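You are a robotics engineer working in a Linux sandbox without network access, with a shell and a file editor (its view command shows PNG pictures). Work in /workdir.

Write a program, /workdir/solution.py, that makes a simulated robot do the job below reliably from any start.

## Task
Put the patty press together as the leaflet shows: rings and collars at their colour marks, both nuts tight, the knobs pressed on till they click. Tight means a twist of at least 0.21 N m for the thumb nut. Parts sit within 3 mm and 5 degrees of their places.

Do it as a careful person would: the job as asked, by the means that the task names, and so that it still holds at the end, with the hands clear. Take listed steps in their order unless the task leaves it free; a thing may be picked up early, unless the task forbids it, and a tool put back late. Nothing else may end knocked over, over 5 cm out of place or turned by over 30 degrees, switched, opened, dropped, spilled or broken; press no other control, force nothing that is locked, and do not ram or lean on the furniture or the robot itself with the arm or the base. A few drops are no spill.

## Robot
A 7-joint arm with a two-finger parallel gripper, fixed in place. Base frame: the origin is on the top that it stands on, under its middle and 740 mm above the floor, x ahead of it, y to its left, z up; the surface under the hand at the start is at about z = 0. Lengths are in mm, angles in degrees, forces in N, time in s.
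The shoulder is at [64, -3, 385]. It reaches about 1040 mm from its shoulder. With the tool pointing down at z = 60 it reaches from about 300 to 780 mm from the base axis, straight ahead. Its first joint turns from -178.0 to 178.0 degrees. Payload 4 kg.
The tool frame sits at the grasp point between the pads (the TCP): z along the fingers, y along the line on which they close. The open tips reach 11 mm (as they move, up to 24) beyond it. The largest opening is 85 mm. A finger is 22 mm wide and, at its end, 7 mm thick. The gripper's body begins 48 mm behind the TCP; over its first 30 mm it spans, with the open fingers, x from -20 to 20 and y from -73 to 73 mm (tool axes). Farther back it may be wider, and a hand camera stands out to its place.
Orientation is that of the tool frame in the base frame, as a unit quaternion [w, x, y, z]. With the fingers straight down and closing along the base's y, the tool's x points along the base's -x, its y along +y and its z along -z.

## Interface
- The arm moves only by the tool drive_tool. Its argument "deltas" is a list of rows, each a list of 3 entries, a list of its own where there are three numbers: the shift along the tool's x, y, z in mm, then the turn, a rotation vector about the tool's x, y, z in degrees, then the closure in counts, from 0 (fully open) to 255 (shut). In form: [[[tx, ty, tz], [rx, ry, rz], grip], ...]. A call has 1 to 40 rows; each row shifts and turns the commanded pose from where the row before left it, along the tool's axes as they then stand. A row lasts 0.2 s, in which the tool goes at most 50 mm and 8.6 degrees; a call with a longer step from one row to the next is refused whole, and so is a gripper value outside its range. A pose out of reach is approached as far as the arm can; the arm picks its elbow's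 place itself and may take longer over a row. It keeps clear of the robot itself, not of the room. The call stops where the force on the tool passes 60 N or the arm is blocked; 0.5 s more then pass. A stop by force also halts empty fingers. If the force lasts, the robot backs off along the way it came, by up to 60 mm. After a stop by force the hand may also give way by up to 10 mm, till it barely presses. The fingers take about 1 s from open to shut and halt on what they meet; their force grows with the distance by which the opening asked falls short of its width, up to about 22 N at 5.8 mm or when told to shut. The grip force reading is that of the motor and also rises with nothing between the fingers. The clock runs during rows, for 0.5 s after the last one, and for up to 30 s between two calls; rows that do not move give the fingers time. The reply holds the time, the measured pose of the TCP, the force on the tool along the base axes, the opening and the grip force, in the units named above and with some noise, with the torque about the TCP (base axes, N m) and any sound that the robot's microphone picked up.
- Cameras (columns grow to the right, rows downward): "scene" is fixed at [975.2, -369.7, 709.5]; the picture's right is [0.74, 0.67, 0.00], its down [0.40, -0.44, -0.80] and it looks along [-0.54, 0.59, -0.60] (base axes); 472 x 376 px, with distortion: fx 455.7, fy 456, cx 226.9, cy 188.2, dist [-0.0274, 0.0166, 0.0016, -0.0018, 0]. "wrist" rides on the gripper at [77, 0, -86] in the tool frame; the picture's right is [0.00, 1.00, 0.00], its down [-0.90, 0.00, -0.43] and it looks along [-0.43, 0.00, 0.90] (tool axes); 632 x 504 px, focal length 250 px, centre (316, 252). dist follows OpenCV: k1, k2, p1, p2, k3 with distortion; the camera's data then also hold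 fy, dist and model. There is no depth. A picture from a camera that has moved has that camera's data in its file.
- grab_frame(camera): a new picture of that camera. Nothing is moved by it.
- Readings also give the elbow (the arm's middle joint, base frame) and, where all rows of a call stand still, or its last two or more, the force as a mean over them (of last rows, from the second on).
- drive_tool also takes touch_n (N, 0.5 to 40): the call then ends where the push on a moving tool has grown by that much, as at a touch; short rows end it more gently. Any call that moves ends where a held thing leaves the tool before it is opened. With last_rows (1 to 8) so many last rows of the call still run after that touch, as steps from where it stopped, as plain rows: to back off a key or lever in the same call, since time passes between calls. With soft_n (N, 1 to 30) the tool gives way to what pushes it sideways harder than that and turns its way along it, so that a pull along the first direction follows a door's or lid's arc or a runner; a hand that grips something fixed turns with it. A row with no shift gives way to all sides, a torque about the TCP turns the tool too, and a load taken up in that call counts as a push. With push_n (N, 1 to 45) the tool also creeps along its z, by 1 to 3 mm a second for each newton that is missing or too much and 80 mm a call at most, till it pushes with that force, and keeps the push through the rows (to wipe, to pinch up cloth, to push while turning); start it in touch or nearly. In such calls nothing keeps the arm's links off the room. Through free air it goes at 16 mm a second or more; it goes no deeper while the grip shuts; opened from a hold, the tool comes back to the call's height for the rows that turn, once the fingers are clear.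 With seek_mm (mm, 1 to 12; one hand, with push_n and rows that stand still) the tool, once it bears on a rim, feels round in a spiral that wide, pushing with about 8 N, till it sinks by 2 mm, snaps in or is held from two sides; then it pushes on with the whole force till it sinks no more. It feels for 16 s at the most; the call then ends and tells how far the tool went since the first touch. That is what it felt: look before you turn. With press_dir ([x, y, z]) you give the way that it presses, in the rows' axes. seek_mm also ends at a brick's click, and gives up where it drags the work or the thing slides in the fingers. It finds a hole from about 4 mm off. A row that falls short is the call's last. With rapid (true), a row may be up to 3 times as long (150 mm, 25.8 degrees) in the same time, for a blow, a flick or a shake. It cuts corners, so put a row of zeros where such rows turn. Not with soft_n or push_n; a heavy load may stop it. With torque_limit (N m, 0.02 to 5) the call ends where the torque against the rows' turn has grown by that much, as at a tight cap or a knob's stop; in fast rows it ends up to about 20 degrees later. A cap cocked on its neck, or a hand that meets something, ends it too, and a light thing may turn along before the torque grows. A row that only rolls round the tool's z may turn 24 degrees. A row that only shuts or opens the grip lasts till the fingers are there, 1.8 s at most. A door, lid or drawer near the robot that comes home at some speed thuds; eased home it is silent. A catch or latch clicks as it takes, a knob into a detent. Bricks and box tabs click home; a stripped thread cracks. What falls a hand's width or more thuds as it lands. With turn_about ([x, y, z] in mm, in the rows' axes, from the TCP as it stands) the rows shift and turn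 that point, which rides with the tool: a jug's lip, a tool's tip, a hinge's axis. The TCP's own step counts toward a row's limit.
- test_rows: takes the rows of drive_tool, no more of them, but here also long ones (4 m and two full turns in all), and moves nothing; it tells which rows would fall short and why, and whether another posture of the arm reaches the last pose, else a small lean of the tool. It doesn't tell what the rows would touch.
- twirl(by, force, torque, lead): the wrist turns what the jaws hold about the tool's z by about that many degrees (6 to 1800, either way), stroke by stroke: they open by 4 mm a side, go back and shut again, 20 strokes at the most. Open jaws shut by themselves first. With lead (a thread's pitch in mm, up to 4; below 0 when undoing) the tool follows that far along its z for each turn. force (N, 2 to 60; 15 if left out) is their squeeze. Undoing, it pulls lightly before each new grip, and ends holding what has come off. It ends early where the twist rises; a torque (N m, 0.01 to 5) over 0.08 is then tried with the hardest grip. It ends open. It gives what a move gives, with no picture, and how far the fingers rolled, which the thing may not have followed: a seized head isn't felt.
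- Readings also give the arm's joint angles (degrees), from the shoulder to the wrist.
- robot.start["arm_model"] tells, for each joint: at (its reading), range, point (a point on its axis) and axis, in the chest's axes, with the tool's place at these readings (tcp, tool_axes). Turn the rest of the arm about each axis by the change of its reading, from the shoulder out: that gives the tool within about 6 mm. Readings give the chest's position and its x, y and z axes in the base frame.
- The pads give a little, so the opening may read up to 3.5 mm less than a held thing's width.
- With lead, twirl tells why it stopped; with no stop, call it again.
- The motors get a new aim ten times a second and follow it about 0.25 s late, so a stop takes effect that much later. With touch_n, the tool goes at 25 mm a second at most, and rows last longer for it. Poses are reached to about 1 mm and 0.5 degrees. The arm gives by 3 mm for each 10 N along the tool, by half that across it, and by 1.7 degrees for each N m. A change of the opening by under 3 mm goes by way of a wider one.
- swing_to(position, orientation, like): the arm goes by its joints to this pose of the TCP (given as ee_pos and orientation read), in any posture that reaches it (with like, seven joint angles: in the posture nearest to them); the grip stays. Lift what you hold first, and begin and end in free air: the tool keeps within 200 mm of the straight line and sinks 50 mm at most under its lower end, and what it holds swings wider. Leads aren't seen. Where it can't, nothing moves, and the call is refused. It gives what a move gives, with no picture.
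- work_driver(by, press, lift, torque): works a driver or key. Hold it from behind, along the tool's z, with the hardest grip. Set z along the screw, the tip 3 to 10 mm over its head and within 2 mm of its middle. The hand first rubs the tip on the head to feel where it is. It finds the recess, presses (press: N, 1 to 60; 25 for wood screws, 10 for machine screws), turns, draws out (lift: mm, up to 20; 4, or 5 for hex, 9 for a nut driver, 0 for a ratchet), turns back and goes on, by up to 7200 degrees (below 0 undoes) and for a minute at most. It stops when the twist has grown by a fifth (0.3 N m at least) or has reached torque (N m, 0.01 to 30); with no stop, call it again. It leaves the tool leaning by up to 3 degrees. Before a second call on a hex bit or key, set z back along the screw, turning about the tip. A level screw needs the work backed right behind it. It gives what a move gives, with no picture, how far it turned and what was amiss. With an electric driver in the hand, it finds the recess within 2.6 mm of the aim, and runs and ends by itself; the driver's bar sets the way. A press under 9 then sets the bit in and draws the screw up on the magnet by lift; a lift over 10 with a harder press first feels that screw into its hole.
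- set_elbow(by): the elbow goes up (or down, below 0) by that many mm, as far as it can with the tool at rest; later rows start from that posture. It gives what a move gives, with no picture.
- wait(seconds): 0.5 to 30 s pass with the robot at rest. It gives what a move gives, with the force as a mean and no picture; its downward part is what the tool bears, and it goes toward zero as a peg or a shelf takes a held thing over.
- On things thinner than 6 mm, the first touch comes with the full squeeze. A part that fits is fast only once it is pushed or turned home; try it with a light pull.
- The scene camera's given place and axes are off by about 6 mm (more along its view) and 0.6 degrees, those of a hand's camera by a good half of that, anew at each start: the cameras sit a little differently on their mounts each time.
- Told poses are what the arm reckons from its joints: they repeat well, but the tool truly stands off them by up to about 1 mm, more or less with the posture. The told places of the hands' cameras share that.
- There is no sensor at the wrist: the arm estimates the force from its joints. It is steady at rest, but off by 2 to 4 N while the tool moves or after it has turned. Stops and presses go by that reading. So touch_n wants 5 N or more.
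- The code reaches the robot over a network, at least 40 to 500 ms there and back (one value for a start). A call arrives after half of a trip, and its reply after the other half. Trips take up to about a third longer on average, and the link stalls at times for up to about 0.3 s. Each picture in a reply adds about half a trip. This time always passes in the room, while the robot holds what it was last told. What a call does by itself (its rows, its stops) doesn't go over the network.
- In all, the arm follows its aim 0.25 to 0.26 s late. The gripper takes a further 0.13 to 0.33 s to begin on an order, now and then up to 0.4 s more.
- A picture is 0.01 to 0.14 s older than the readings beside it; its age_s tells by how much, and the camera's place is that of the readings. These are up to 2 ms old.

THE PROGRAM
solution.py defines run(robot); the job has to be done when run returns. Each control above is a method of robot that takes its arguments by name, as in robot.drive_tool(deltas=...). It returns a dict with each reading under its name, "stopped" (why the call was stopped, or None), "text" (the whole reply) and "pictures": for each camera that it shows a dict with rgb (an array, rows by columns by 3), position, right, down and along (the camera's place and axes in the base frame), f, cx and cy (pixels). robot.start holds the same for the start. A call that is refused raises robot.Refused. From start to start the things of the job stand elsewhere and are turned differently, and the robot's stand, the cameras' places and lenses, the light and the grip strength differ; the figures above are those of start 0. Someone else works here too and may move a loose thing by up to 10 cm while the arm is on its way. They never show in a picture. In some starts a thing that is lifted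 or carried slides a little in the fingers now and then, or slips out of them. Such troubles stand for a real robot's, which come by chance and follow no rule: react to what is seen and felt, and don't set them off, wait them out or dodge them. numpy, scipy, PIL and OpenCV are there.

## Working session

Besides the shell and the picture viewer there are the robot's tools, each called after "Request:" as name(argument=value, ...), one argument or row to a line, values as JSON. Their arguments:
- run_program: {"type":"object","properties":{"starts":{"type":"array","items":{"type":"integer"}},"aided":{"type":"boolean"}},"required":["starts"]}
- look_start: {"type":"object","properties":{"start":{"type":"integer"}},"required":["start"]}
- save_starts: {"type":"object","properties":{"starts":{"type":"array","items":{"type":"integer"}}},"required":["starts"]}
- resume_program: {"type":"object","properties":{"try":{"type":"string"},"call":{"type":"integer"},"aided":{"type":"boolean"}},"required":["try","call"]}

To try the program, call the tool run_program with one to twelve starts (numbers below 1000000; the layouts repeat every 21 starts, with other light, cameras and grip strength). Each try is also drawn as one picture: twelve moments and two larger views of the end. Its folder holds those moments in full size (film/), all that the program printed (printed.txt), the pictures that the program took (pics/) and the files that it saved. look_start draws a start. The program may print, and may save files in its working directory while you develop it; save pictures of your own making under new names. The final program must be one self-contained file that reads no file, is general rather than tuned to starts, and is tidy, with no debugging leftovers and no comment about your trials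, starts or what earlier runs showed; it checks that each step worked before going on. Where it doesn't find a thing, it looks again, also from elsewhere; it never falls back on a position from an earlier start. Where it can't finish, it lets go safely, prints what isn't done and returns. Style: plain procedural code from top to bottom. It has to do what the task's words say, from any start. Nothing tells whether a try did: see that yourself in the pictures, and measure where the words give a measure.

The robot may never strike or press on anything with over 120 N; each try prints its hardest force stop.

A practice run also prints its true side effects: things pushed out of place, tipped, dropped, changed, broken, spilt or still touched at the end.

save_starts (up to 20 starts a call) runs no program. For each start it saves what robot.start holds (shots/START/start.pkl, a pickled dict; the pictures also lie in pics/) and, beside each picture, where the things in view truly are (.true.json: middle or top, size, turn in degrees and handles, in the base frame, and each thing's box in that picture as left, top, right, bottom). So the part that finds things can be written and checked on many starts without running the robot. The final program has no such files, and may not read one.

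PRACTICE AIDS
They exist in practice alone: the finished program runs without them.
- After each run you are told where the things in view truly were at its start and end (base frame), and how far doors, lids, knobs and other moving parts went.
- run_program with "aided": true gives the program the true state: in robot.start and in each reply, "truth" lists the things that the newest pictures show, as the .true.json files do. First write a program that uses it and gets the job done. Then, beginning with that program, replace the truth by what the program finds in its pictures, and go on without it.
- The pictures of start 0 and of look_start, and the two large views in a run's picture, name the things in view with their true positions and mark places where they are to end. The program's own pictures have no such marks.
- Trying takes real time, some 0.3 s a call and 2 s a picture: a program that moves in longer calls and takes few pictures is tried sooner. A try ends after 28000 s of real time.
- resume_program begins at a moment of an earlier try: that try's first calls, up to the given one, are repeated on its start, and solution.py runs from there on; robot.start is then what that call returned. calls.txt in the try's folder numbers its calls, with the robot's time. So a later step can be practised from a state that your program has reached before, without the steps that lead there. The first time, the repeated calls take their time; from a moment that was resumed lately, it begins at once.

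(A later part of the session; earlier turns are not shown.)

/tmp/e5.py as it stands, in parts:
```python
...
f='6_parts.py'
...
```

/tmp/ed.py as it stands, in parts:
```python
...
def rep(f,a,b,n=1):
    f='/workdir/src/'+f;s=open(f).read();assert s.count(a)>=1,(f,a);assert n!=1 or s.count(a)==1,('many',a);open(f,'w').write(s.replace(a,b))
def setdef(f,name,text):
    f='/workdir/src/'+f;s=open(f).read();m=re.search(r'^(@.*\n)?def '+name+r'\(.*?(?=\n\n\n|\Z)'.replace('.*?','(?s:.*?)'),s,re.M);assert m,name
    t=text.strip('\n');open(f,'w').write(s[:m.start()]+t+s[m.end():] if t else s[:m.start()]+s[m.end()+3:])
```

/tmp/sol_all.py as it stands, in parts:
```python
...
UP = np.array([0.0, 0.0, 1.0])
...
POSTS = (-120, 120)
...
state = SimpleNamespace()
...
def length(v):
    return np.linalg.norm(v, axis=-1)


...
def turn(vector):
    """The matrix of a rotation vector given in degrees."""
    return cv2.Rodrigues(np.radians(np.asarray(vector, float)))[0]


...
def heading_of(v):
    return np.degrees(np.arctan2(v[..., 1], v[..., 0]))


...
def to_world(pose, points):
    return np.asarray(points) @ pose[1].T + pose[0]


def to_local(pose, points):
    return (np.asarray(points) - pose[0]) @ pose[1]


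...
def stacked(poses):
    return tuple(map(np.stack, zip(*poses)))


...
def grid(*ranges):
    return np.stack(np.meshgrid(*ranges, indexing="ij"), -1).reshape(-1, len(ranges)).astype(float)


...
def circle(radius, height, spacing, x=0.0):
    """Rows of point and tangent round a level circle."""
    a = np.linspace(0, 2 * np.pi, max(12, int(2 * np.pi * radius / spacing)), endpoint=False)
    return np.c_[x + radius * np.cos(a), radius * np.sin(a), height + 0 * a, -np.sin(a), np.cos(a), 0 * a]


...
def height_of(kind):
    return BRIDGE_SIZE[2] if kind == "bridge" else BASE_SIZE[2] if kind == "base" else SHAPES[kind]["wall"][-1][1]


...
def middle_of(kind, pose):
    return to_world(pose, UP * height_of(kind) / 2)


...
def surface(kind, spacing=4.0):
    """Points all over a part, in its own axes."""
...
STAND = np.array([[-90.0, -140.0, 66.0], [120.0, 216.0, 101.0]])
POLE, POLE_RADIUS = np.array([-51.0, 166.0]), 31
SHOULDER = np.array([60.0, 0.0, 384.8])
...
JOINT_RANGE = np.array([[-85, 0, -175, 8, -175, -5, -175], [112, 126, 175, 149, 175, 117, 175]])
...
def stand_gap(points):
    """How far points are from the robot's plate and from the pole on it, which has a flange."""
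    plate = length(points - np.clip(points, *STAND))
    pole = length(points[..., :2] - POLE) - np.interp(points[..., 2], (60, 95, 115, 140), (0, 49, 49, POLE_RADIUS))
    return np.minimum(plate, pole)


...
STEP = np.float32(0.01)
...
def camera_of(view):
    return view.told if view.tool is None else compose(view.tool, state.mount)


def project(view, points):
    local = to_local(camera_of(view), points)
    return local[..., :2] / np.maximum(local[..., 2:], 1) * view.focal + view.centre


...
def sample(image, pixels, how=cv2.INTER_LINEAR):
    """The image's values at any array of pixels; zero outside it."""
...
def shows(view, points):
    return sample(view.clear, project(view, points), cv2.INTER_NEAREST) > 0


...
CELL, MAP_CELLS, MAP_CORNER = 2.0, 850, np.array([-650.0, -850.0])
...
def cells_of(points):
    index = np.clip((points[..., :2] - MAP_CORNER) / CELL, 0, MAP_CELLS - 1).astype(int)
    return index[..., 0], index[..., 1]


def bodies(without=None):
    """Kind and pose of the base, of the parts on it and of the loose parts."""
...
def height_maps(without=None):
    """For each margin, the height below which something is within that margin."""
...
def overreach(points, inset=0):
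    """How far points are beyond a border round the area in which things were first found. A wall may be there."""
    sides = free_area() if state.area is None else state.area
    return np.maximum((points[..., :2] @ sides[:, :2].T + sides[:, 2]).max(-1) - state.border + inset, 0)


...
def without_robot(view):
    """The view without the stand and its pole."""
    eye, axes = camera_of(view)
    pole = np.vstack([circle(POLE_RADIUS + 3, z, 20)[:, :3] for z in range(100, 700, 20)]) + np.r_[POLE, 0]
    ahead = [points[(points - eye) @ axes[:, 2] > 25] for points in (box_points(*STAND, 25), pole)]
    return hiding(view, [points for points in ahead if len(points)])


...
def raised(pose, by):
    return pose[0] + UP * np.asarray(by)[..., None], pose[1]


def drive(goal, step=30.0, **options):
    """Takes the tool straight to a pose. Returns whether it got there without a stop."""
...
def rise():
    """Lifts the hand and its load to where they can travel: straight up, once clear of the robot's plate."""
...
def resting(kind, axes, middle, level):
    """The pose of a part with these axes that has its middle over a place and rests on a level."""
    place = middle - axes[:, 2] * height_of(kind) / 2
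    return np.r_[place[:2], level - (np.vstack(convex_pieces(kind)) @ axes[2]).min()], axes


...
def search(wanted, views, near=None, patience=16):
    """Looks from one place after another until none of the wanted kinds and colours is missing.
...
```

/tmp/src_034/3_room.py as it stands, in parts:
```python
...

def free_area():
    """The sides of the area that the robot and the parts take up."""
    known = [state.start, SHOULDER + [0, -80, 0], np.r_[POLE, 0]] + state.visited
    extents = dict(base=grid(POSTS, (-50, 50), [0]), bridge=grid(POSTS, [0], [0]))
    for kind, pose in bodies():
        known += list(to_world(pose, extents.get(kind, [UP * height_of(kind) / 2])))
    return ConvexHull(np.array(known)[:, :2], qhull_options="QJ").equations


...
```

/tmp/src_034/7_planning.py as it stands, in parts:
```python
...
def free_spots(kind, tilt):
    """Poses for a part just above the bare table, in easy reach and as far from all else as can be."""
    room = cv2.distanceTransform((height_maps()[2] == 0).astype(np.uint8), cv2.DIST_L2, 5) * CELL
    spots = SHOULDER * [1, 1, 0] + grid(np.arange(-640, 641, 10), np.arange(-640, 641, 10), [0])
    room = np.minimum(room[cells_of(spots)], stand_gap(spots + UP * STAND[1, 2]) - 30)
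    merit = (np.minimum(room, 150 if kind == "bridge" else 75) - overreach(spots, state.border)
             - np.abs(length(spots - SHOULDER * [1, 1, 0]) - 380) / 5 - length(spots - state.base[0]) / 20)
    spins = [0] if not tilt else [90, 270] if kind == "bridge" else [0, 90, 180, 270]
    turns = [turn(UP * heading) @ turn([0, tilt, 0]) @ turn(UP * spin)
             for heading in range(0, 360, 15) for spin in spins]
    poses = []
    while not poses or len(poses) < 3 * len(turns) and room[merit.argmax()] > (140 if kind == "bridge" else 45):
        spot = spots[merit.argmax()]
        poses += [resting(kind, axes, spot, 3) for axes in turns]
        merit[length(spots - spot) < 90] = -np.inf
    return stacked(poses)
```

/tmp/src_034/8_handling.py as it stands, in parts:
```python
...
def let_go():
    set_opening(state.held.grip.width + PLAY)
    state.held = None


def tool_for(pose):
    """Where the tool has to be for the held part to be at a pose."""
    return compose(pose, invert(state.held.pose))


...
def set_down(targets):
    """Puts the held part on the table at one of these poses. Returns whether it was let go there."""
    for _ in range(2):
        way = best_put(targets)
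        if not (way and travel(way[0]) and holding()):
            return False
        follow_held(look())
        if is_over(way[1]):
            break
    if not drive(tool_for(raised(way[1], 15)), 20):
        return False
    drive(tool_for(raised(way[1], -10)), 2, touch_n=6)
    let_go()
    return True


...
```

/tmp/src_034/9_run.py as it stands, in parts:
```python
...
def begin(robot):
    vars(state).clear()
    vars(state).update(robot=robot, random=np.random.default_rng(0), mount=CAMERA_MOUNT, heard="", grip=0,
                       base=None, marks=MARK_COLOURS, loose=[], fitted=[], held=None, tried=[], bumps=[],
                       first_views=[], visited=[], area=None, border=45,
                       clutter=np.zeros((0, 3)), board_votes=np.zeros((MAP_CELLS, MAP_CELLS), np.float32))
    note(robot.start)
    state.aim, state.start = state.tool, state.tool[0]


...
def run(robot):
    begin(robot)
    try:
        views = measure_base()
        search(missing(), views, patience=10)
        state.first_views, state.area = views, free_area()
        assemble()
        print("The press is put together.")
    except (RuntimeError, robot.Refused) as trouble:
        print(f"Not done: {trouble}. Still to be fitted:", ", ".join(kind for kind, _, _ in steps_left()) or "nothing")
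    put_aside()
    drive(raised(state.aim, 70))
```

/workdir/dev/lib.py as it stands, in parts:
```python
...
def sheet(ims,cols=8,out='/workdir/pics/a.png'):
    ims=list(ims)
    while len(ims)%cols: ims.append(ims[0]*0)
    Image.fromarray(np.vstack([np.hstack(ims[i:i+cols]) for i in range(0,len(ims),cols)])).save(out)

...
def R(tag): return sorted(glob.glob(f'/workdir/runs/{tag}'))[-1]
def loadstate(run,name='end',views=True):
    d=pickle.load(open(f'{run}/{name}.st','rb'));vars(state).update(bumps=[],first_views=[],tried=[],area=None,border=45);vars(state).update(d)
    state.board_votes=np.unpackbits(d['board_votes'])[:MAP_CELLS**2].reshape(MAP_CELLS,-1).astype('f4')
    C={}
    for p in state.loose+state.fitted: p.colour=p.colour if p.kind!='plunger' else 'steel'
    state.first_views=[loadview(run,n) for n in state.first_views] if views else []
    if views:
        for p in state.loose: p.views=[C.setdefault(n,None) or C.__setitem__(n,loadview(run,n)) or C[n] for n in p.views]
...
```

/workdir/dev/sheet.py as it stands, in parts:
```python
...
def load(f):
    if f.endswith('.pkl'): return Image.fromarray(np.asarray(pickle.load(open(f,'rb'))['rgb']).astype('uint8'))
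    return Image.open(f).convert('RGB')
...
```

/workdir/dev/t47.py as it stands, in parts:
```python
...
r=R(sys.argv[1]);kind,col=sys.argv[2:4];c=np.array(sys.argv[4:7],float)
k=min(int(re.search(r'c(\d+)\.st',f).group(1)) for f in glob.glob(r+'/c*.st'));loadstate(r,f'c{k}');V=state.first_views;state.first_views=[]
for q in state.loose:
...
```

```bash
cd /workdir/dev && python - <<'E'
from ed import *
rep('8_handling.py','''    """Puts the held part on the table at one of these poses. Returns whether it was let go there."""''','''    """Puts the held part on the table at one of these poses. Returns whether it was let go there.
    A spot where no table is felt is avoided like an obstacle."""''')
rep('8_handling.py','''    drive(tool_for(raised(way[1], -10)), 2, touch_n=6)
    let_go()''','''    if drive(tool_for(raised(way[1], -25)), 2, touch_n=6):
        state.bumps.append(to_world(way[1], surface(state.held.kind)))
        rise()
        return False
    let_go()''')
rep('7_planning.py','''    """Poses for a part just above the bare table, in easy reach and as far from all else as can be."""''','''    """Poses for a part just above the bare table, in easy reach and as far from all else as can be.
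    The table may end where the area ends in which things were first found."""''')
rep('7_planning.py','''    room = np.minimum(room[cells_of(spots)], stand_gap(spots + UP * STAND[1, 2]) - 30)
    merit = (np.minimum(room, 150 if kind == "bridge" else 75) - overreach(spots, state.border)''','''    inside = 200 - overreach(spots, state.border + 200)
    room = np.min([room[cells_of(spots)], stand_gap(spots + UP * STAND[1, 2]) - 30, inside + 30], 0)
    merit = (np.minimum(room, 150 if kind == "bridge" else 75) + 5 * np.minimum(inside, 0)''')
E
cat > t54.py <<'E'
from lib import *
import re
cv2.setNumThreads(1)
runs=[r for r in sorted(glob.glob('/workdir/runs/03[24]_*')) if not r.endswith(('032_start317','339'))]
ims=[]
for r in runs:
    cs=sorted(int(re.search(r'c(\d+)\.st',f).group(1)) for f in glob.glob(r+'/c*.st'))
    loadstate(r,f'c{cs[0]}')
    c=np.mean([p[0] for _,p in bodies()],0)*.6;S=4.6;n=260
    G=grid(c[0]+(np.arange(n)-n/2)*S,c[1]+(np.arange(n)-n/2)*S,[0]).reshape(n,n,3);acc=np.zeros((n,n,3));W=np.zeros((n,n))+1e-30
    for v in state.first_views:
        w=shows(without_robot(v),G)*(to_local(camera_of(v),G)[...,2]>10)/length(G-camera_of(v)[0])**8;acc+=w[...,None]*sample(v.smooth,project(v,G))*STEP;W+=w
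    im=(acc/W[...,None]).astype('uint8').copy();f=lambda p:(int((p[1]-c[1])/S+n/2),int((p[0]-c[0])/S+n/2))
    o=overreach(G,state.border);im[(o>0)&(o<S)]=(255,255,255)
    rooms=[]
    for k,col in ((0,(255,0,0)),(7,(255,255,0)),(14,(0,255,0))):
        loadstate(r,f'c{cs[min(k,len(cs)-1)]}',False);room=cv2.distanceTransform((height_maps()[2] == 0).astype(np.uint8), cv2.DIST_L2, 5) * CELL
        P=free_spots('collar',0)[0][::24];rooms.append(room[cells_of(P)].astype(int).tolist())
        for p in P: cv2.circle(im,f(p),2+k//7,col,1)
    loadstate(r,f'c{cs[11]}',False);room=cv2.distanceTransform((height_maps()[2] == 0).astype(np.uint8), cv2.DIST_L2, 5) * CELL;P=free_spots('bridge',0)[0][::24]
    for p in P: cv2.circle(im,f(p),29,(255,0,255),1)
    print(r[-3:],rooms,room[cells_of(P)].astype(int))
    cv2.putText(im,r[-3:],(2,12),0,.45,(255,255,0));ims.append(im)
sheet(ims,7)
E
python t54.py
```

```text
315 [[77, 65, 78], [77, 67, 79], [76, 67, 79]] [118]
316 [[66, 51, 63], [66, 76, 77], [78, 78, 78]] [146]
318 [[75, 57, 67], [77, 77, 78], [78, 97, 78]] [148]
319 [[77, 64, 75], [76, 77, 75], [76, 77, 82]] [97]
320 [[65, 48, 76], [81, 72, 76], [78, 96, 78]] [138]
321 [[74, 58, 65], [74, 58, 65], [74, 68, 66]] [85]
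322 [[63, 59, 48], [90, 73, 48], [90, 73, 48]] [90]
323 [[73, 51, 59], [80, 79, 78], [80, 100, 80]] [139]
324 [[75, 167, 57], [75, 98, 161], [75, 98, 161]] [149 145]
325 [[75, 65, 74], [91, 80, 118], [82, 93, 81]] [156]
317 [[63, 54, 74], [78, 77, 124], [78, 77, 124]] [133]
326 [[77], [74, 75, 88], [80, 98, 77]] [140]
327 [[78, 71], [78, 71, 74], [78, 74, 71]] [78]
328 [[68, 59, 71], [69, 65, 59], [69, 64, 59]] [69]
329 [[78, 76, 80], [78, 76, 80], [78, 106, 80]] [148]
330 [[54, 74, 54], [78, 94, 73], [78, 94, 78]] [124]
331 [[71, 73, 77], [73, 74, 77], [76, 75, 117]] [117]
332 [[56, 60, 79], [78, 76, 89], [82, 75, 79]] [142]
333 [[84, 56, 46], [78, 97, 78], [78, 97, 78]] [138]
334 [[76, 74, 79], [75, 76, 81], [76, 74, 81]] [110]
335 [[64, 48, 49], [78, 106, 65], [78, 106, 78]] [128]
```

View /workdir/pics/a.png

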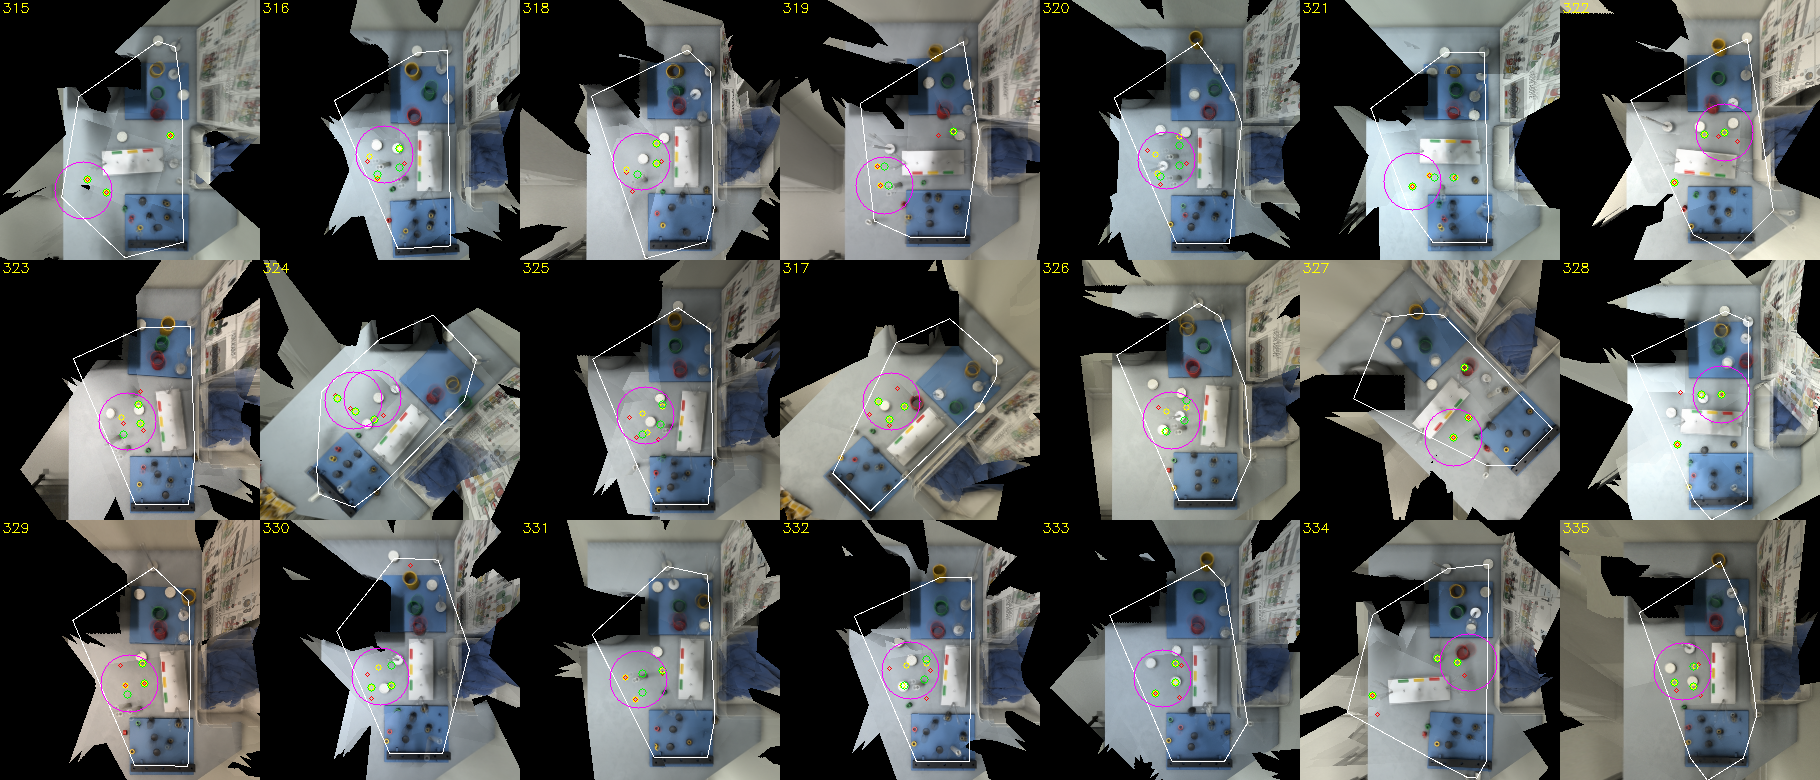

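```bash
cd /workdir/dev && python - <<'E'
from lib import *
import re
for t in ('032*315','034*334','032*319','032*321','032*324','034*327'):
    r=R(t);cs=sorted(int(re.search(r'c(\d+)\.st',f).group(1)) for f in glob.glob(r+'/c*.st'));loadstate(r,f'c{cs[0]}',False);print(t,state.start,state.visited,free_spots('collar',0)[0][::24,:2].tolist())
E
ls ../runs/034_start334/film | head -20
```

```text
032*315 [ 520.  -158.8  277. ] [] [[440.0, -40.0], [240.0, 340.0], [500.0, 50.0]]
034*334 [ 506.7 -196.9  351.5] [] [[430.0, -80.0], [340.0, 340.0], [520.0, -60.0]]
032*319 [214.9 462.4 347. ] [] [[440.0, 10.0], [210.0, 280.0], [350.0, 0.0]]
032*321 [527.9  96.8 332.5] [] [[420.0, 110.0], [370.0, 190.0], [380.0, 310.0]]
032*324 [ 300.1 -345.6  348.9] [] [[380.0, -210.0], [320.0, -280.0], [410.0, -60.0]]
034*327 [191.9 387.8 297.1] [] [[240.0, 380.0], [150.0, 450.0]]
00_0s.png
01_55s.png
02_119s.png
03_153s.png
04_216s.png
05_306s.png
06_422s.png
07_585s.png
08_809s.png
09_950s.png
10_1118s.png
11_1253s.png
```

View /workdir/runs/034_start334/film.png

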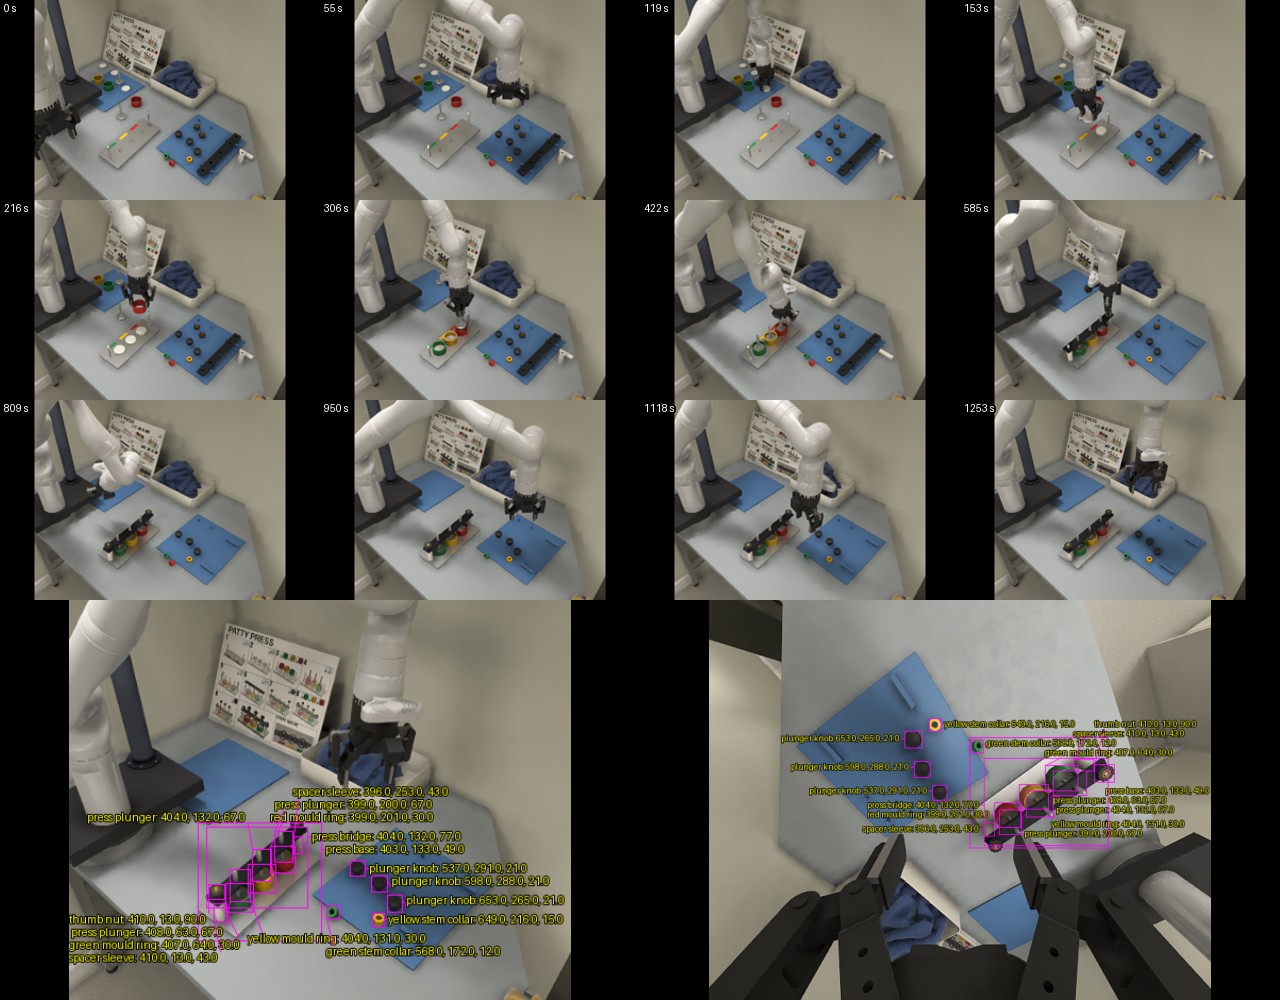

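```bash
cd /workdir/dev && python - <<'E'
from ed import *
setdef('3_room.py','free_area','''def area_round(places):
    """The sides of the area that these places, the base and the parts take up."""
    extents = dict(base=grid(POSTS, (-50, 50), [0]), bridge=grid(POSTS, [0], [0]))
    things = [to_world(pose, extents.get(kind, [UP * height_of(kind) / 2])) for kind, pose in bodies()]
    return ConvexHull(np.vstack(places + things)[:, :2], qhull_options="QJ").equations


def free_area():
    return area_round([state.start, SHOULDER + [0, -80, 0], np.r_[POLE, 0]] + state.visited)


def outside(area, points):
    """How far points are outside an area; below 0 for those in it."""
    return (points[..., :2] @ area[:, :2].T + area[:, 2]).max(-1)
''')
setdef('3_room.py','overreach','''def overreach(points):
    """How far points are beyond a border round the area in which things were first found. A wall may be there."""
    return np.maximum(outside(free_area() if state.area is None else state.area, points) - state.border, 0)
''')
rep('7_planning.py','''    The table may end where the area ends in which things were first found."""''','''    Beyond the area in which things first stood, the table may end."""''')
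rep('7_planning.py','inside = 200 - overreach(spots, state.border + 200)','inside = -outside(state.table, spots)')
rep('7_planning.py','inside + 30], 0)','inside + 45], 0)')
rep('9_run.py','state.first_views, state.area = views, free_area()','state.first_views, state.area, state.table = views, free_area(), area_round([SHOULDER])')
rep('9_run.py','area=None, border=45,','area=None, table=None, border=45,')
s=open('lib.py').read()
s=s.replace("    C={}\n","""    C={}
    if d.get('table') is None and glob.glob(run+'/c*.st'):
        d0=pickle.load(open(min(glob.glob(run+'/c*.st'),key=lambda f:int(f.split('/c')[-1][:-3])),'rb'));state.table=area_round([SHOULDER]+[middle_of(p.kind,p.pose) for p in d0['loose']])
""")
open('lib.py','w').write(s)
E
grep -n "overreach(" ../src/*.py | grep -v "def "; sed -i 's/o=overreach(G,state.border)/o=outside(state.table,G)/' t54.py; python t54.py
```

```text
../src/1_head.py:355:              + (overreach(elbow + SHOULDER) / 20) ** 2)
../src/3_room.py:65:    return overreach(carried(poses, corners * [0.92, 0.92, 1])).max(-1)
../src/4_moving.py:83:                        hand_overreach(poses) - 16, overreach(elbow) / 8, length(places - straight).ravel() - 170,
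../src/5_finding.py:27:    cost = ((strain + length(joints - state.joints) / 2).min(1) + (hand_overreach(sides) / 15) ** 2
../src/5_finding.py:59:    places = places[np.argsort(overreach(places), kind="stable")[:500]]
../src/5_finding.py:65:    risk = (hand_overreach(tools) / 10) ** 3 + 20 * crowding(maps, carried(raised(tools, -25), load_points(12.0)))
../src/7_planning.py:79:        beyond = np.maximum(hand_overreach(tools) - overreach(body[keep]).max(1), 0)
315 [[65, 52, 55], [67, 53, 60], [67, 53, 60]] [67]
316 [[58, 51, 45], [76, 58, 76], [78, 87, 78]] [128]
318 [[57, 55, 78], [77, 78, 75], [78, 97, 78]] [138]
319 [[74, 80, 64], [76, 74, 80], [76, 77, 82]] [87]
320 [[48, 58, 63], [74, 72, 48], [78, 78, 78]] [128]
321 [[71, 65], [71, 65], [68, 66]] [68]
322 [[63, 59, 46], [90, 73, 46], [90, 73, 46]] [90]
323 [[73, 51, 59], [80, 79, 78], [80, 88, 80]] [129]
324 [[57, 54], [75, 68, 105], [75, 74, 153]] [113]
325 [[75, 65, 48], [91, 80, 118], [82, 93, 81]] [146]
317 [[63, 54, 74], [78, 77, 140], [78, 77, 140]] [119]
326 [[77], [74, 75, 88], [80, 98, 77]] [130]
327 [[78, 71], [78, 71, 74], [78, 74, 71]] [78]
328 [[68, 50, 71], [69, 65, 50], [69, 64, 50]] [69]
329 [[78, 76, 80], [78, 76, 80], [78, 106, 80]] [139]
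330 [[58], [78, 60, 105], [78, 78, 60]] [118]
331 [[71, 73], [73, 73], [76, 75, 117]] [113]
332 [[56, 60, 67], [78, 76, 89], [82, 75, 79]] [142]
333 [[76, 56, 46], [78, 92, 78], [78, 78, 80]] [128]
334 [[74, 68, 78], [75, 81, 74], [76, 81, 74]] [110]
335 [[56, 48, 49], [78, 100, 58], [78, 78, 102]] [108]
```

View /workdir/pics/a.png

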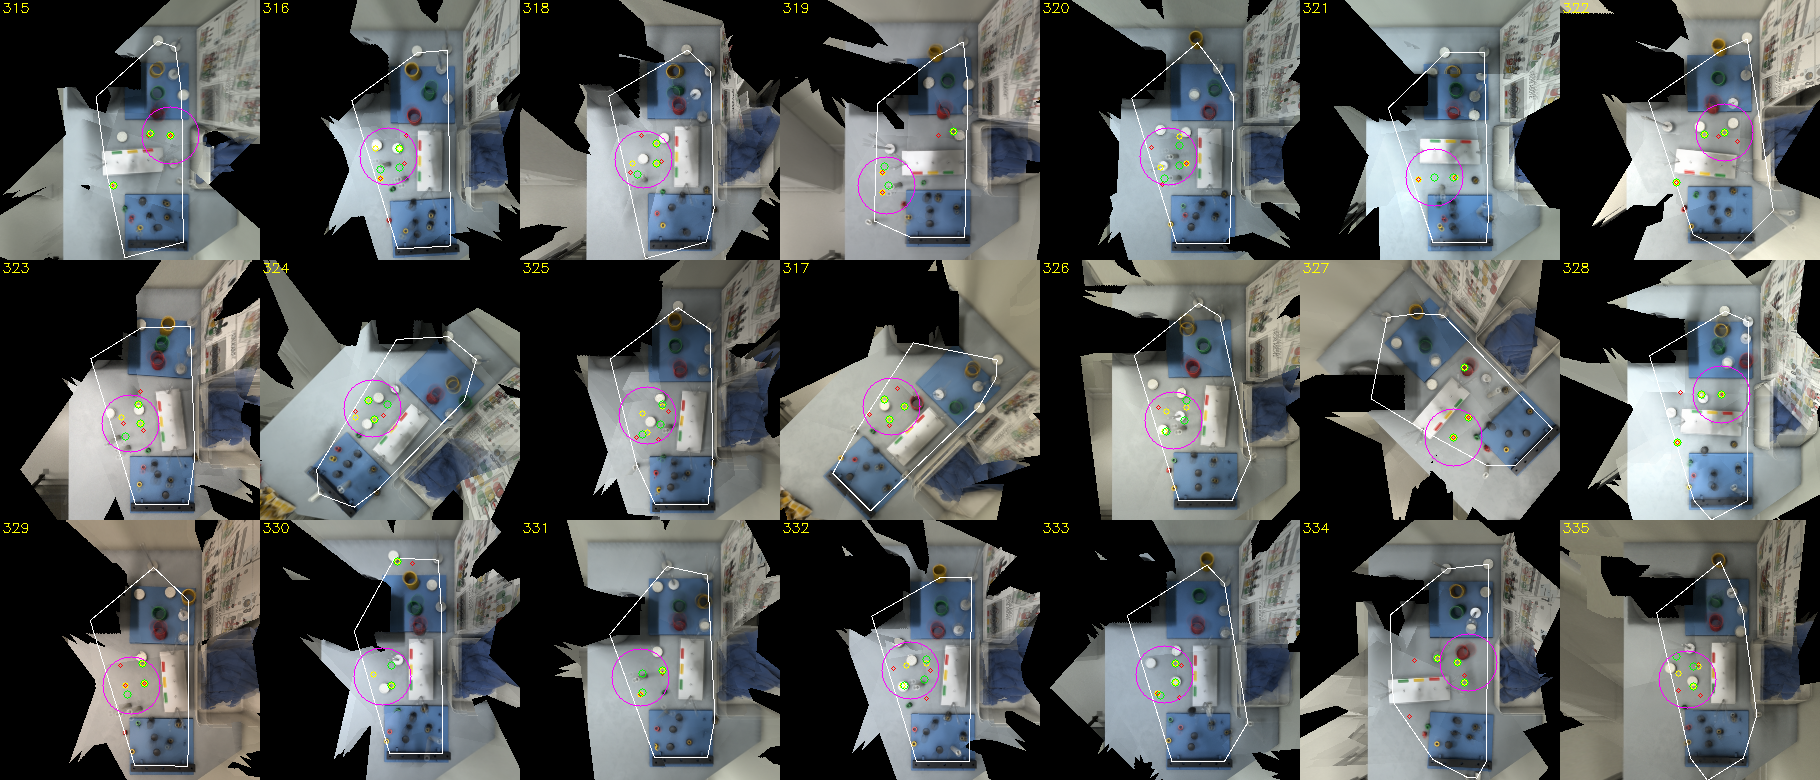

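```bash
cd /workdir/dev && python - <<'E'
from ed import *
setdef('7_planning.py','free_spots','''def free_spots(kind, tilt):
    """Poses for a part just above the bare table, in easy reach and as far from all else as can be.
    Beyond the area in which things first stood, the table may end."""
    ample = 150 if kind == "bridge" else 75
    offsets = grid(np.arange(-640, 641, 10), np.arange(-640, 641, 10), [0])
    offsets = offsets[(JOINT_RANGE[0, 0] < heading_of(offsets)) & (heading_of(offsets) < JOINT_RANGE[1, 0])]
    spots = SHOULDER * [1, 1, 0] + offsets
    beyond = outside(state.table, spots)
    room = cv2.distanceTransform((height_maps()[2] == 0).astype(np.uint8), cv2.DIST_L2, 5) * CELL
    room = np.min([room[cells_of(spots)], stand_gap(spots + UP * STAND[1, 2]) - 30, ample - 30 - beyond], 0)
    merit = (np.minimum(room, ample) - 5 * np.maximum(beyond, 0)
             - np.abs(length(offsets) - 380) / 5 - length(spots - state.base[0]) / 20)
    spins = [0] if not tilt else [90, 270] if kind == "bridge" else [0, 90, 180, 270]
    turns = [turn(UP * heading) @ turn([0, tilt, 0]) @ turn(UP * spin)
             for heading in range(0, 360, 15) for spin in spins]
    poses = []
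    while len(poses) < 3 * len(turns) and np.isfinite(merit.max()):
        spot = spots[merit.argmax()]
        poses += [resting(kind, axes, spot, 3) for axes in turns]
        merit[(length(spots - spot) < 90) | (room < 45) | (beyond > 0)] = -np.inf
    return stacked(poses)
''')
E
python t54.py; cd ..; ./mk.sh; cp -r src /tmp/src_035; grep -n '.\{121,\}' src/*.py
```

```text
315 [[65, 52, 55], [67, 53, 60], [67, 53, 60]] [67 62 60]
316 [[58, 51, 45], [76, 58, 76], [78, 87, 78]] [150  88  86]
318 [[57, 55, 78], [77, 78, 75], [78, 97, 78]] [151 160 109]
319 [[74, 80, 64], [76, 74, 80], [76, 77, 82]] [124 114 117]
320 [[48, 58, 63], [74, 72, 48], [78, 78, 78]] [150 143 108]
321 [[71, 65, 52], [71, 65, 52], [68, 66, 58]] [86 68 65]
322 [[63, 59, 46], [90, 73, 46], [90, 73, 46]] [90 72 47]
323 [[73, 51, 59], [80, 79, 78], [80, 88, 80]] [149 169 118]
324 [[57, 54, 65], [75, 68, 105], [75, 74, 153]] [153  89  81]
325 [[75, 65, 48], [91, 80, 118], [82, 93, 81]] [151 123 169]
317 [[63, 54, 74], [78, 77, 140], [78, 77, 140]] [150  84  82]
326 [[77, 46, 51], [74, 75, 88], [80, 98, 77]] [150 140 104]
327 [[78, 71, 60], [78, 71, 74], [78, 74, 71]] [91 86 71]
328 [[68, 50, 71], [69, 65, 50], [69, 64, 50]] [ 69 101  64]
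329 [[78, 76, 80], [78, 76, 80], [78, 106, 80]] [156 150  96]
330 [[40, 75, 47], [78, 105, 46], [78, 78, 168]] [126  78  78]
331 [[71, 73, 71], [73, 73, 71], [76, 75, 117]] [137  89  63]
332 [[56, 60, 67], [78, 76, 89], [82, 75, 79]] [142 155  98]
333 [[76, 56, 46], [78, 92, 78], [78, 78, 80]] [152 144 108]
334 [[74, 68, 78], [75, 81, 74], [76, 81, 74]] [110 113  79]
335 [[56, 48, 49], [78, 100, 58], [78, 78, 102]] [148  84  88]
```

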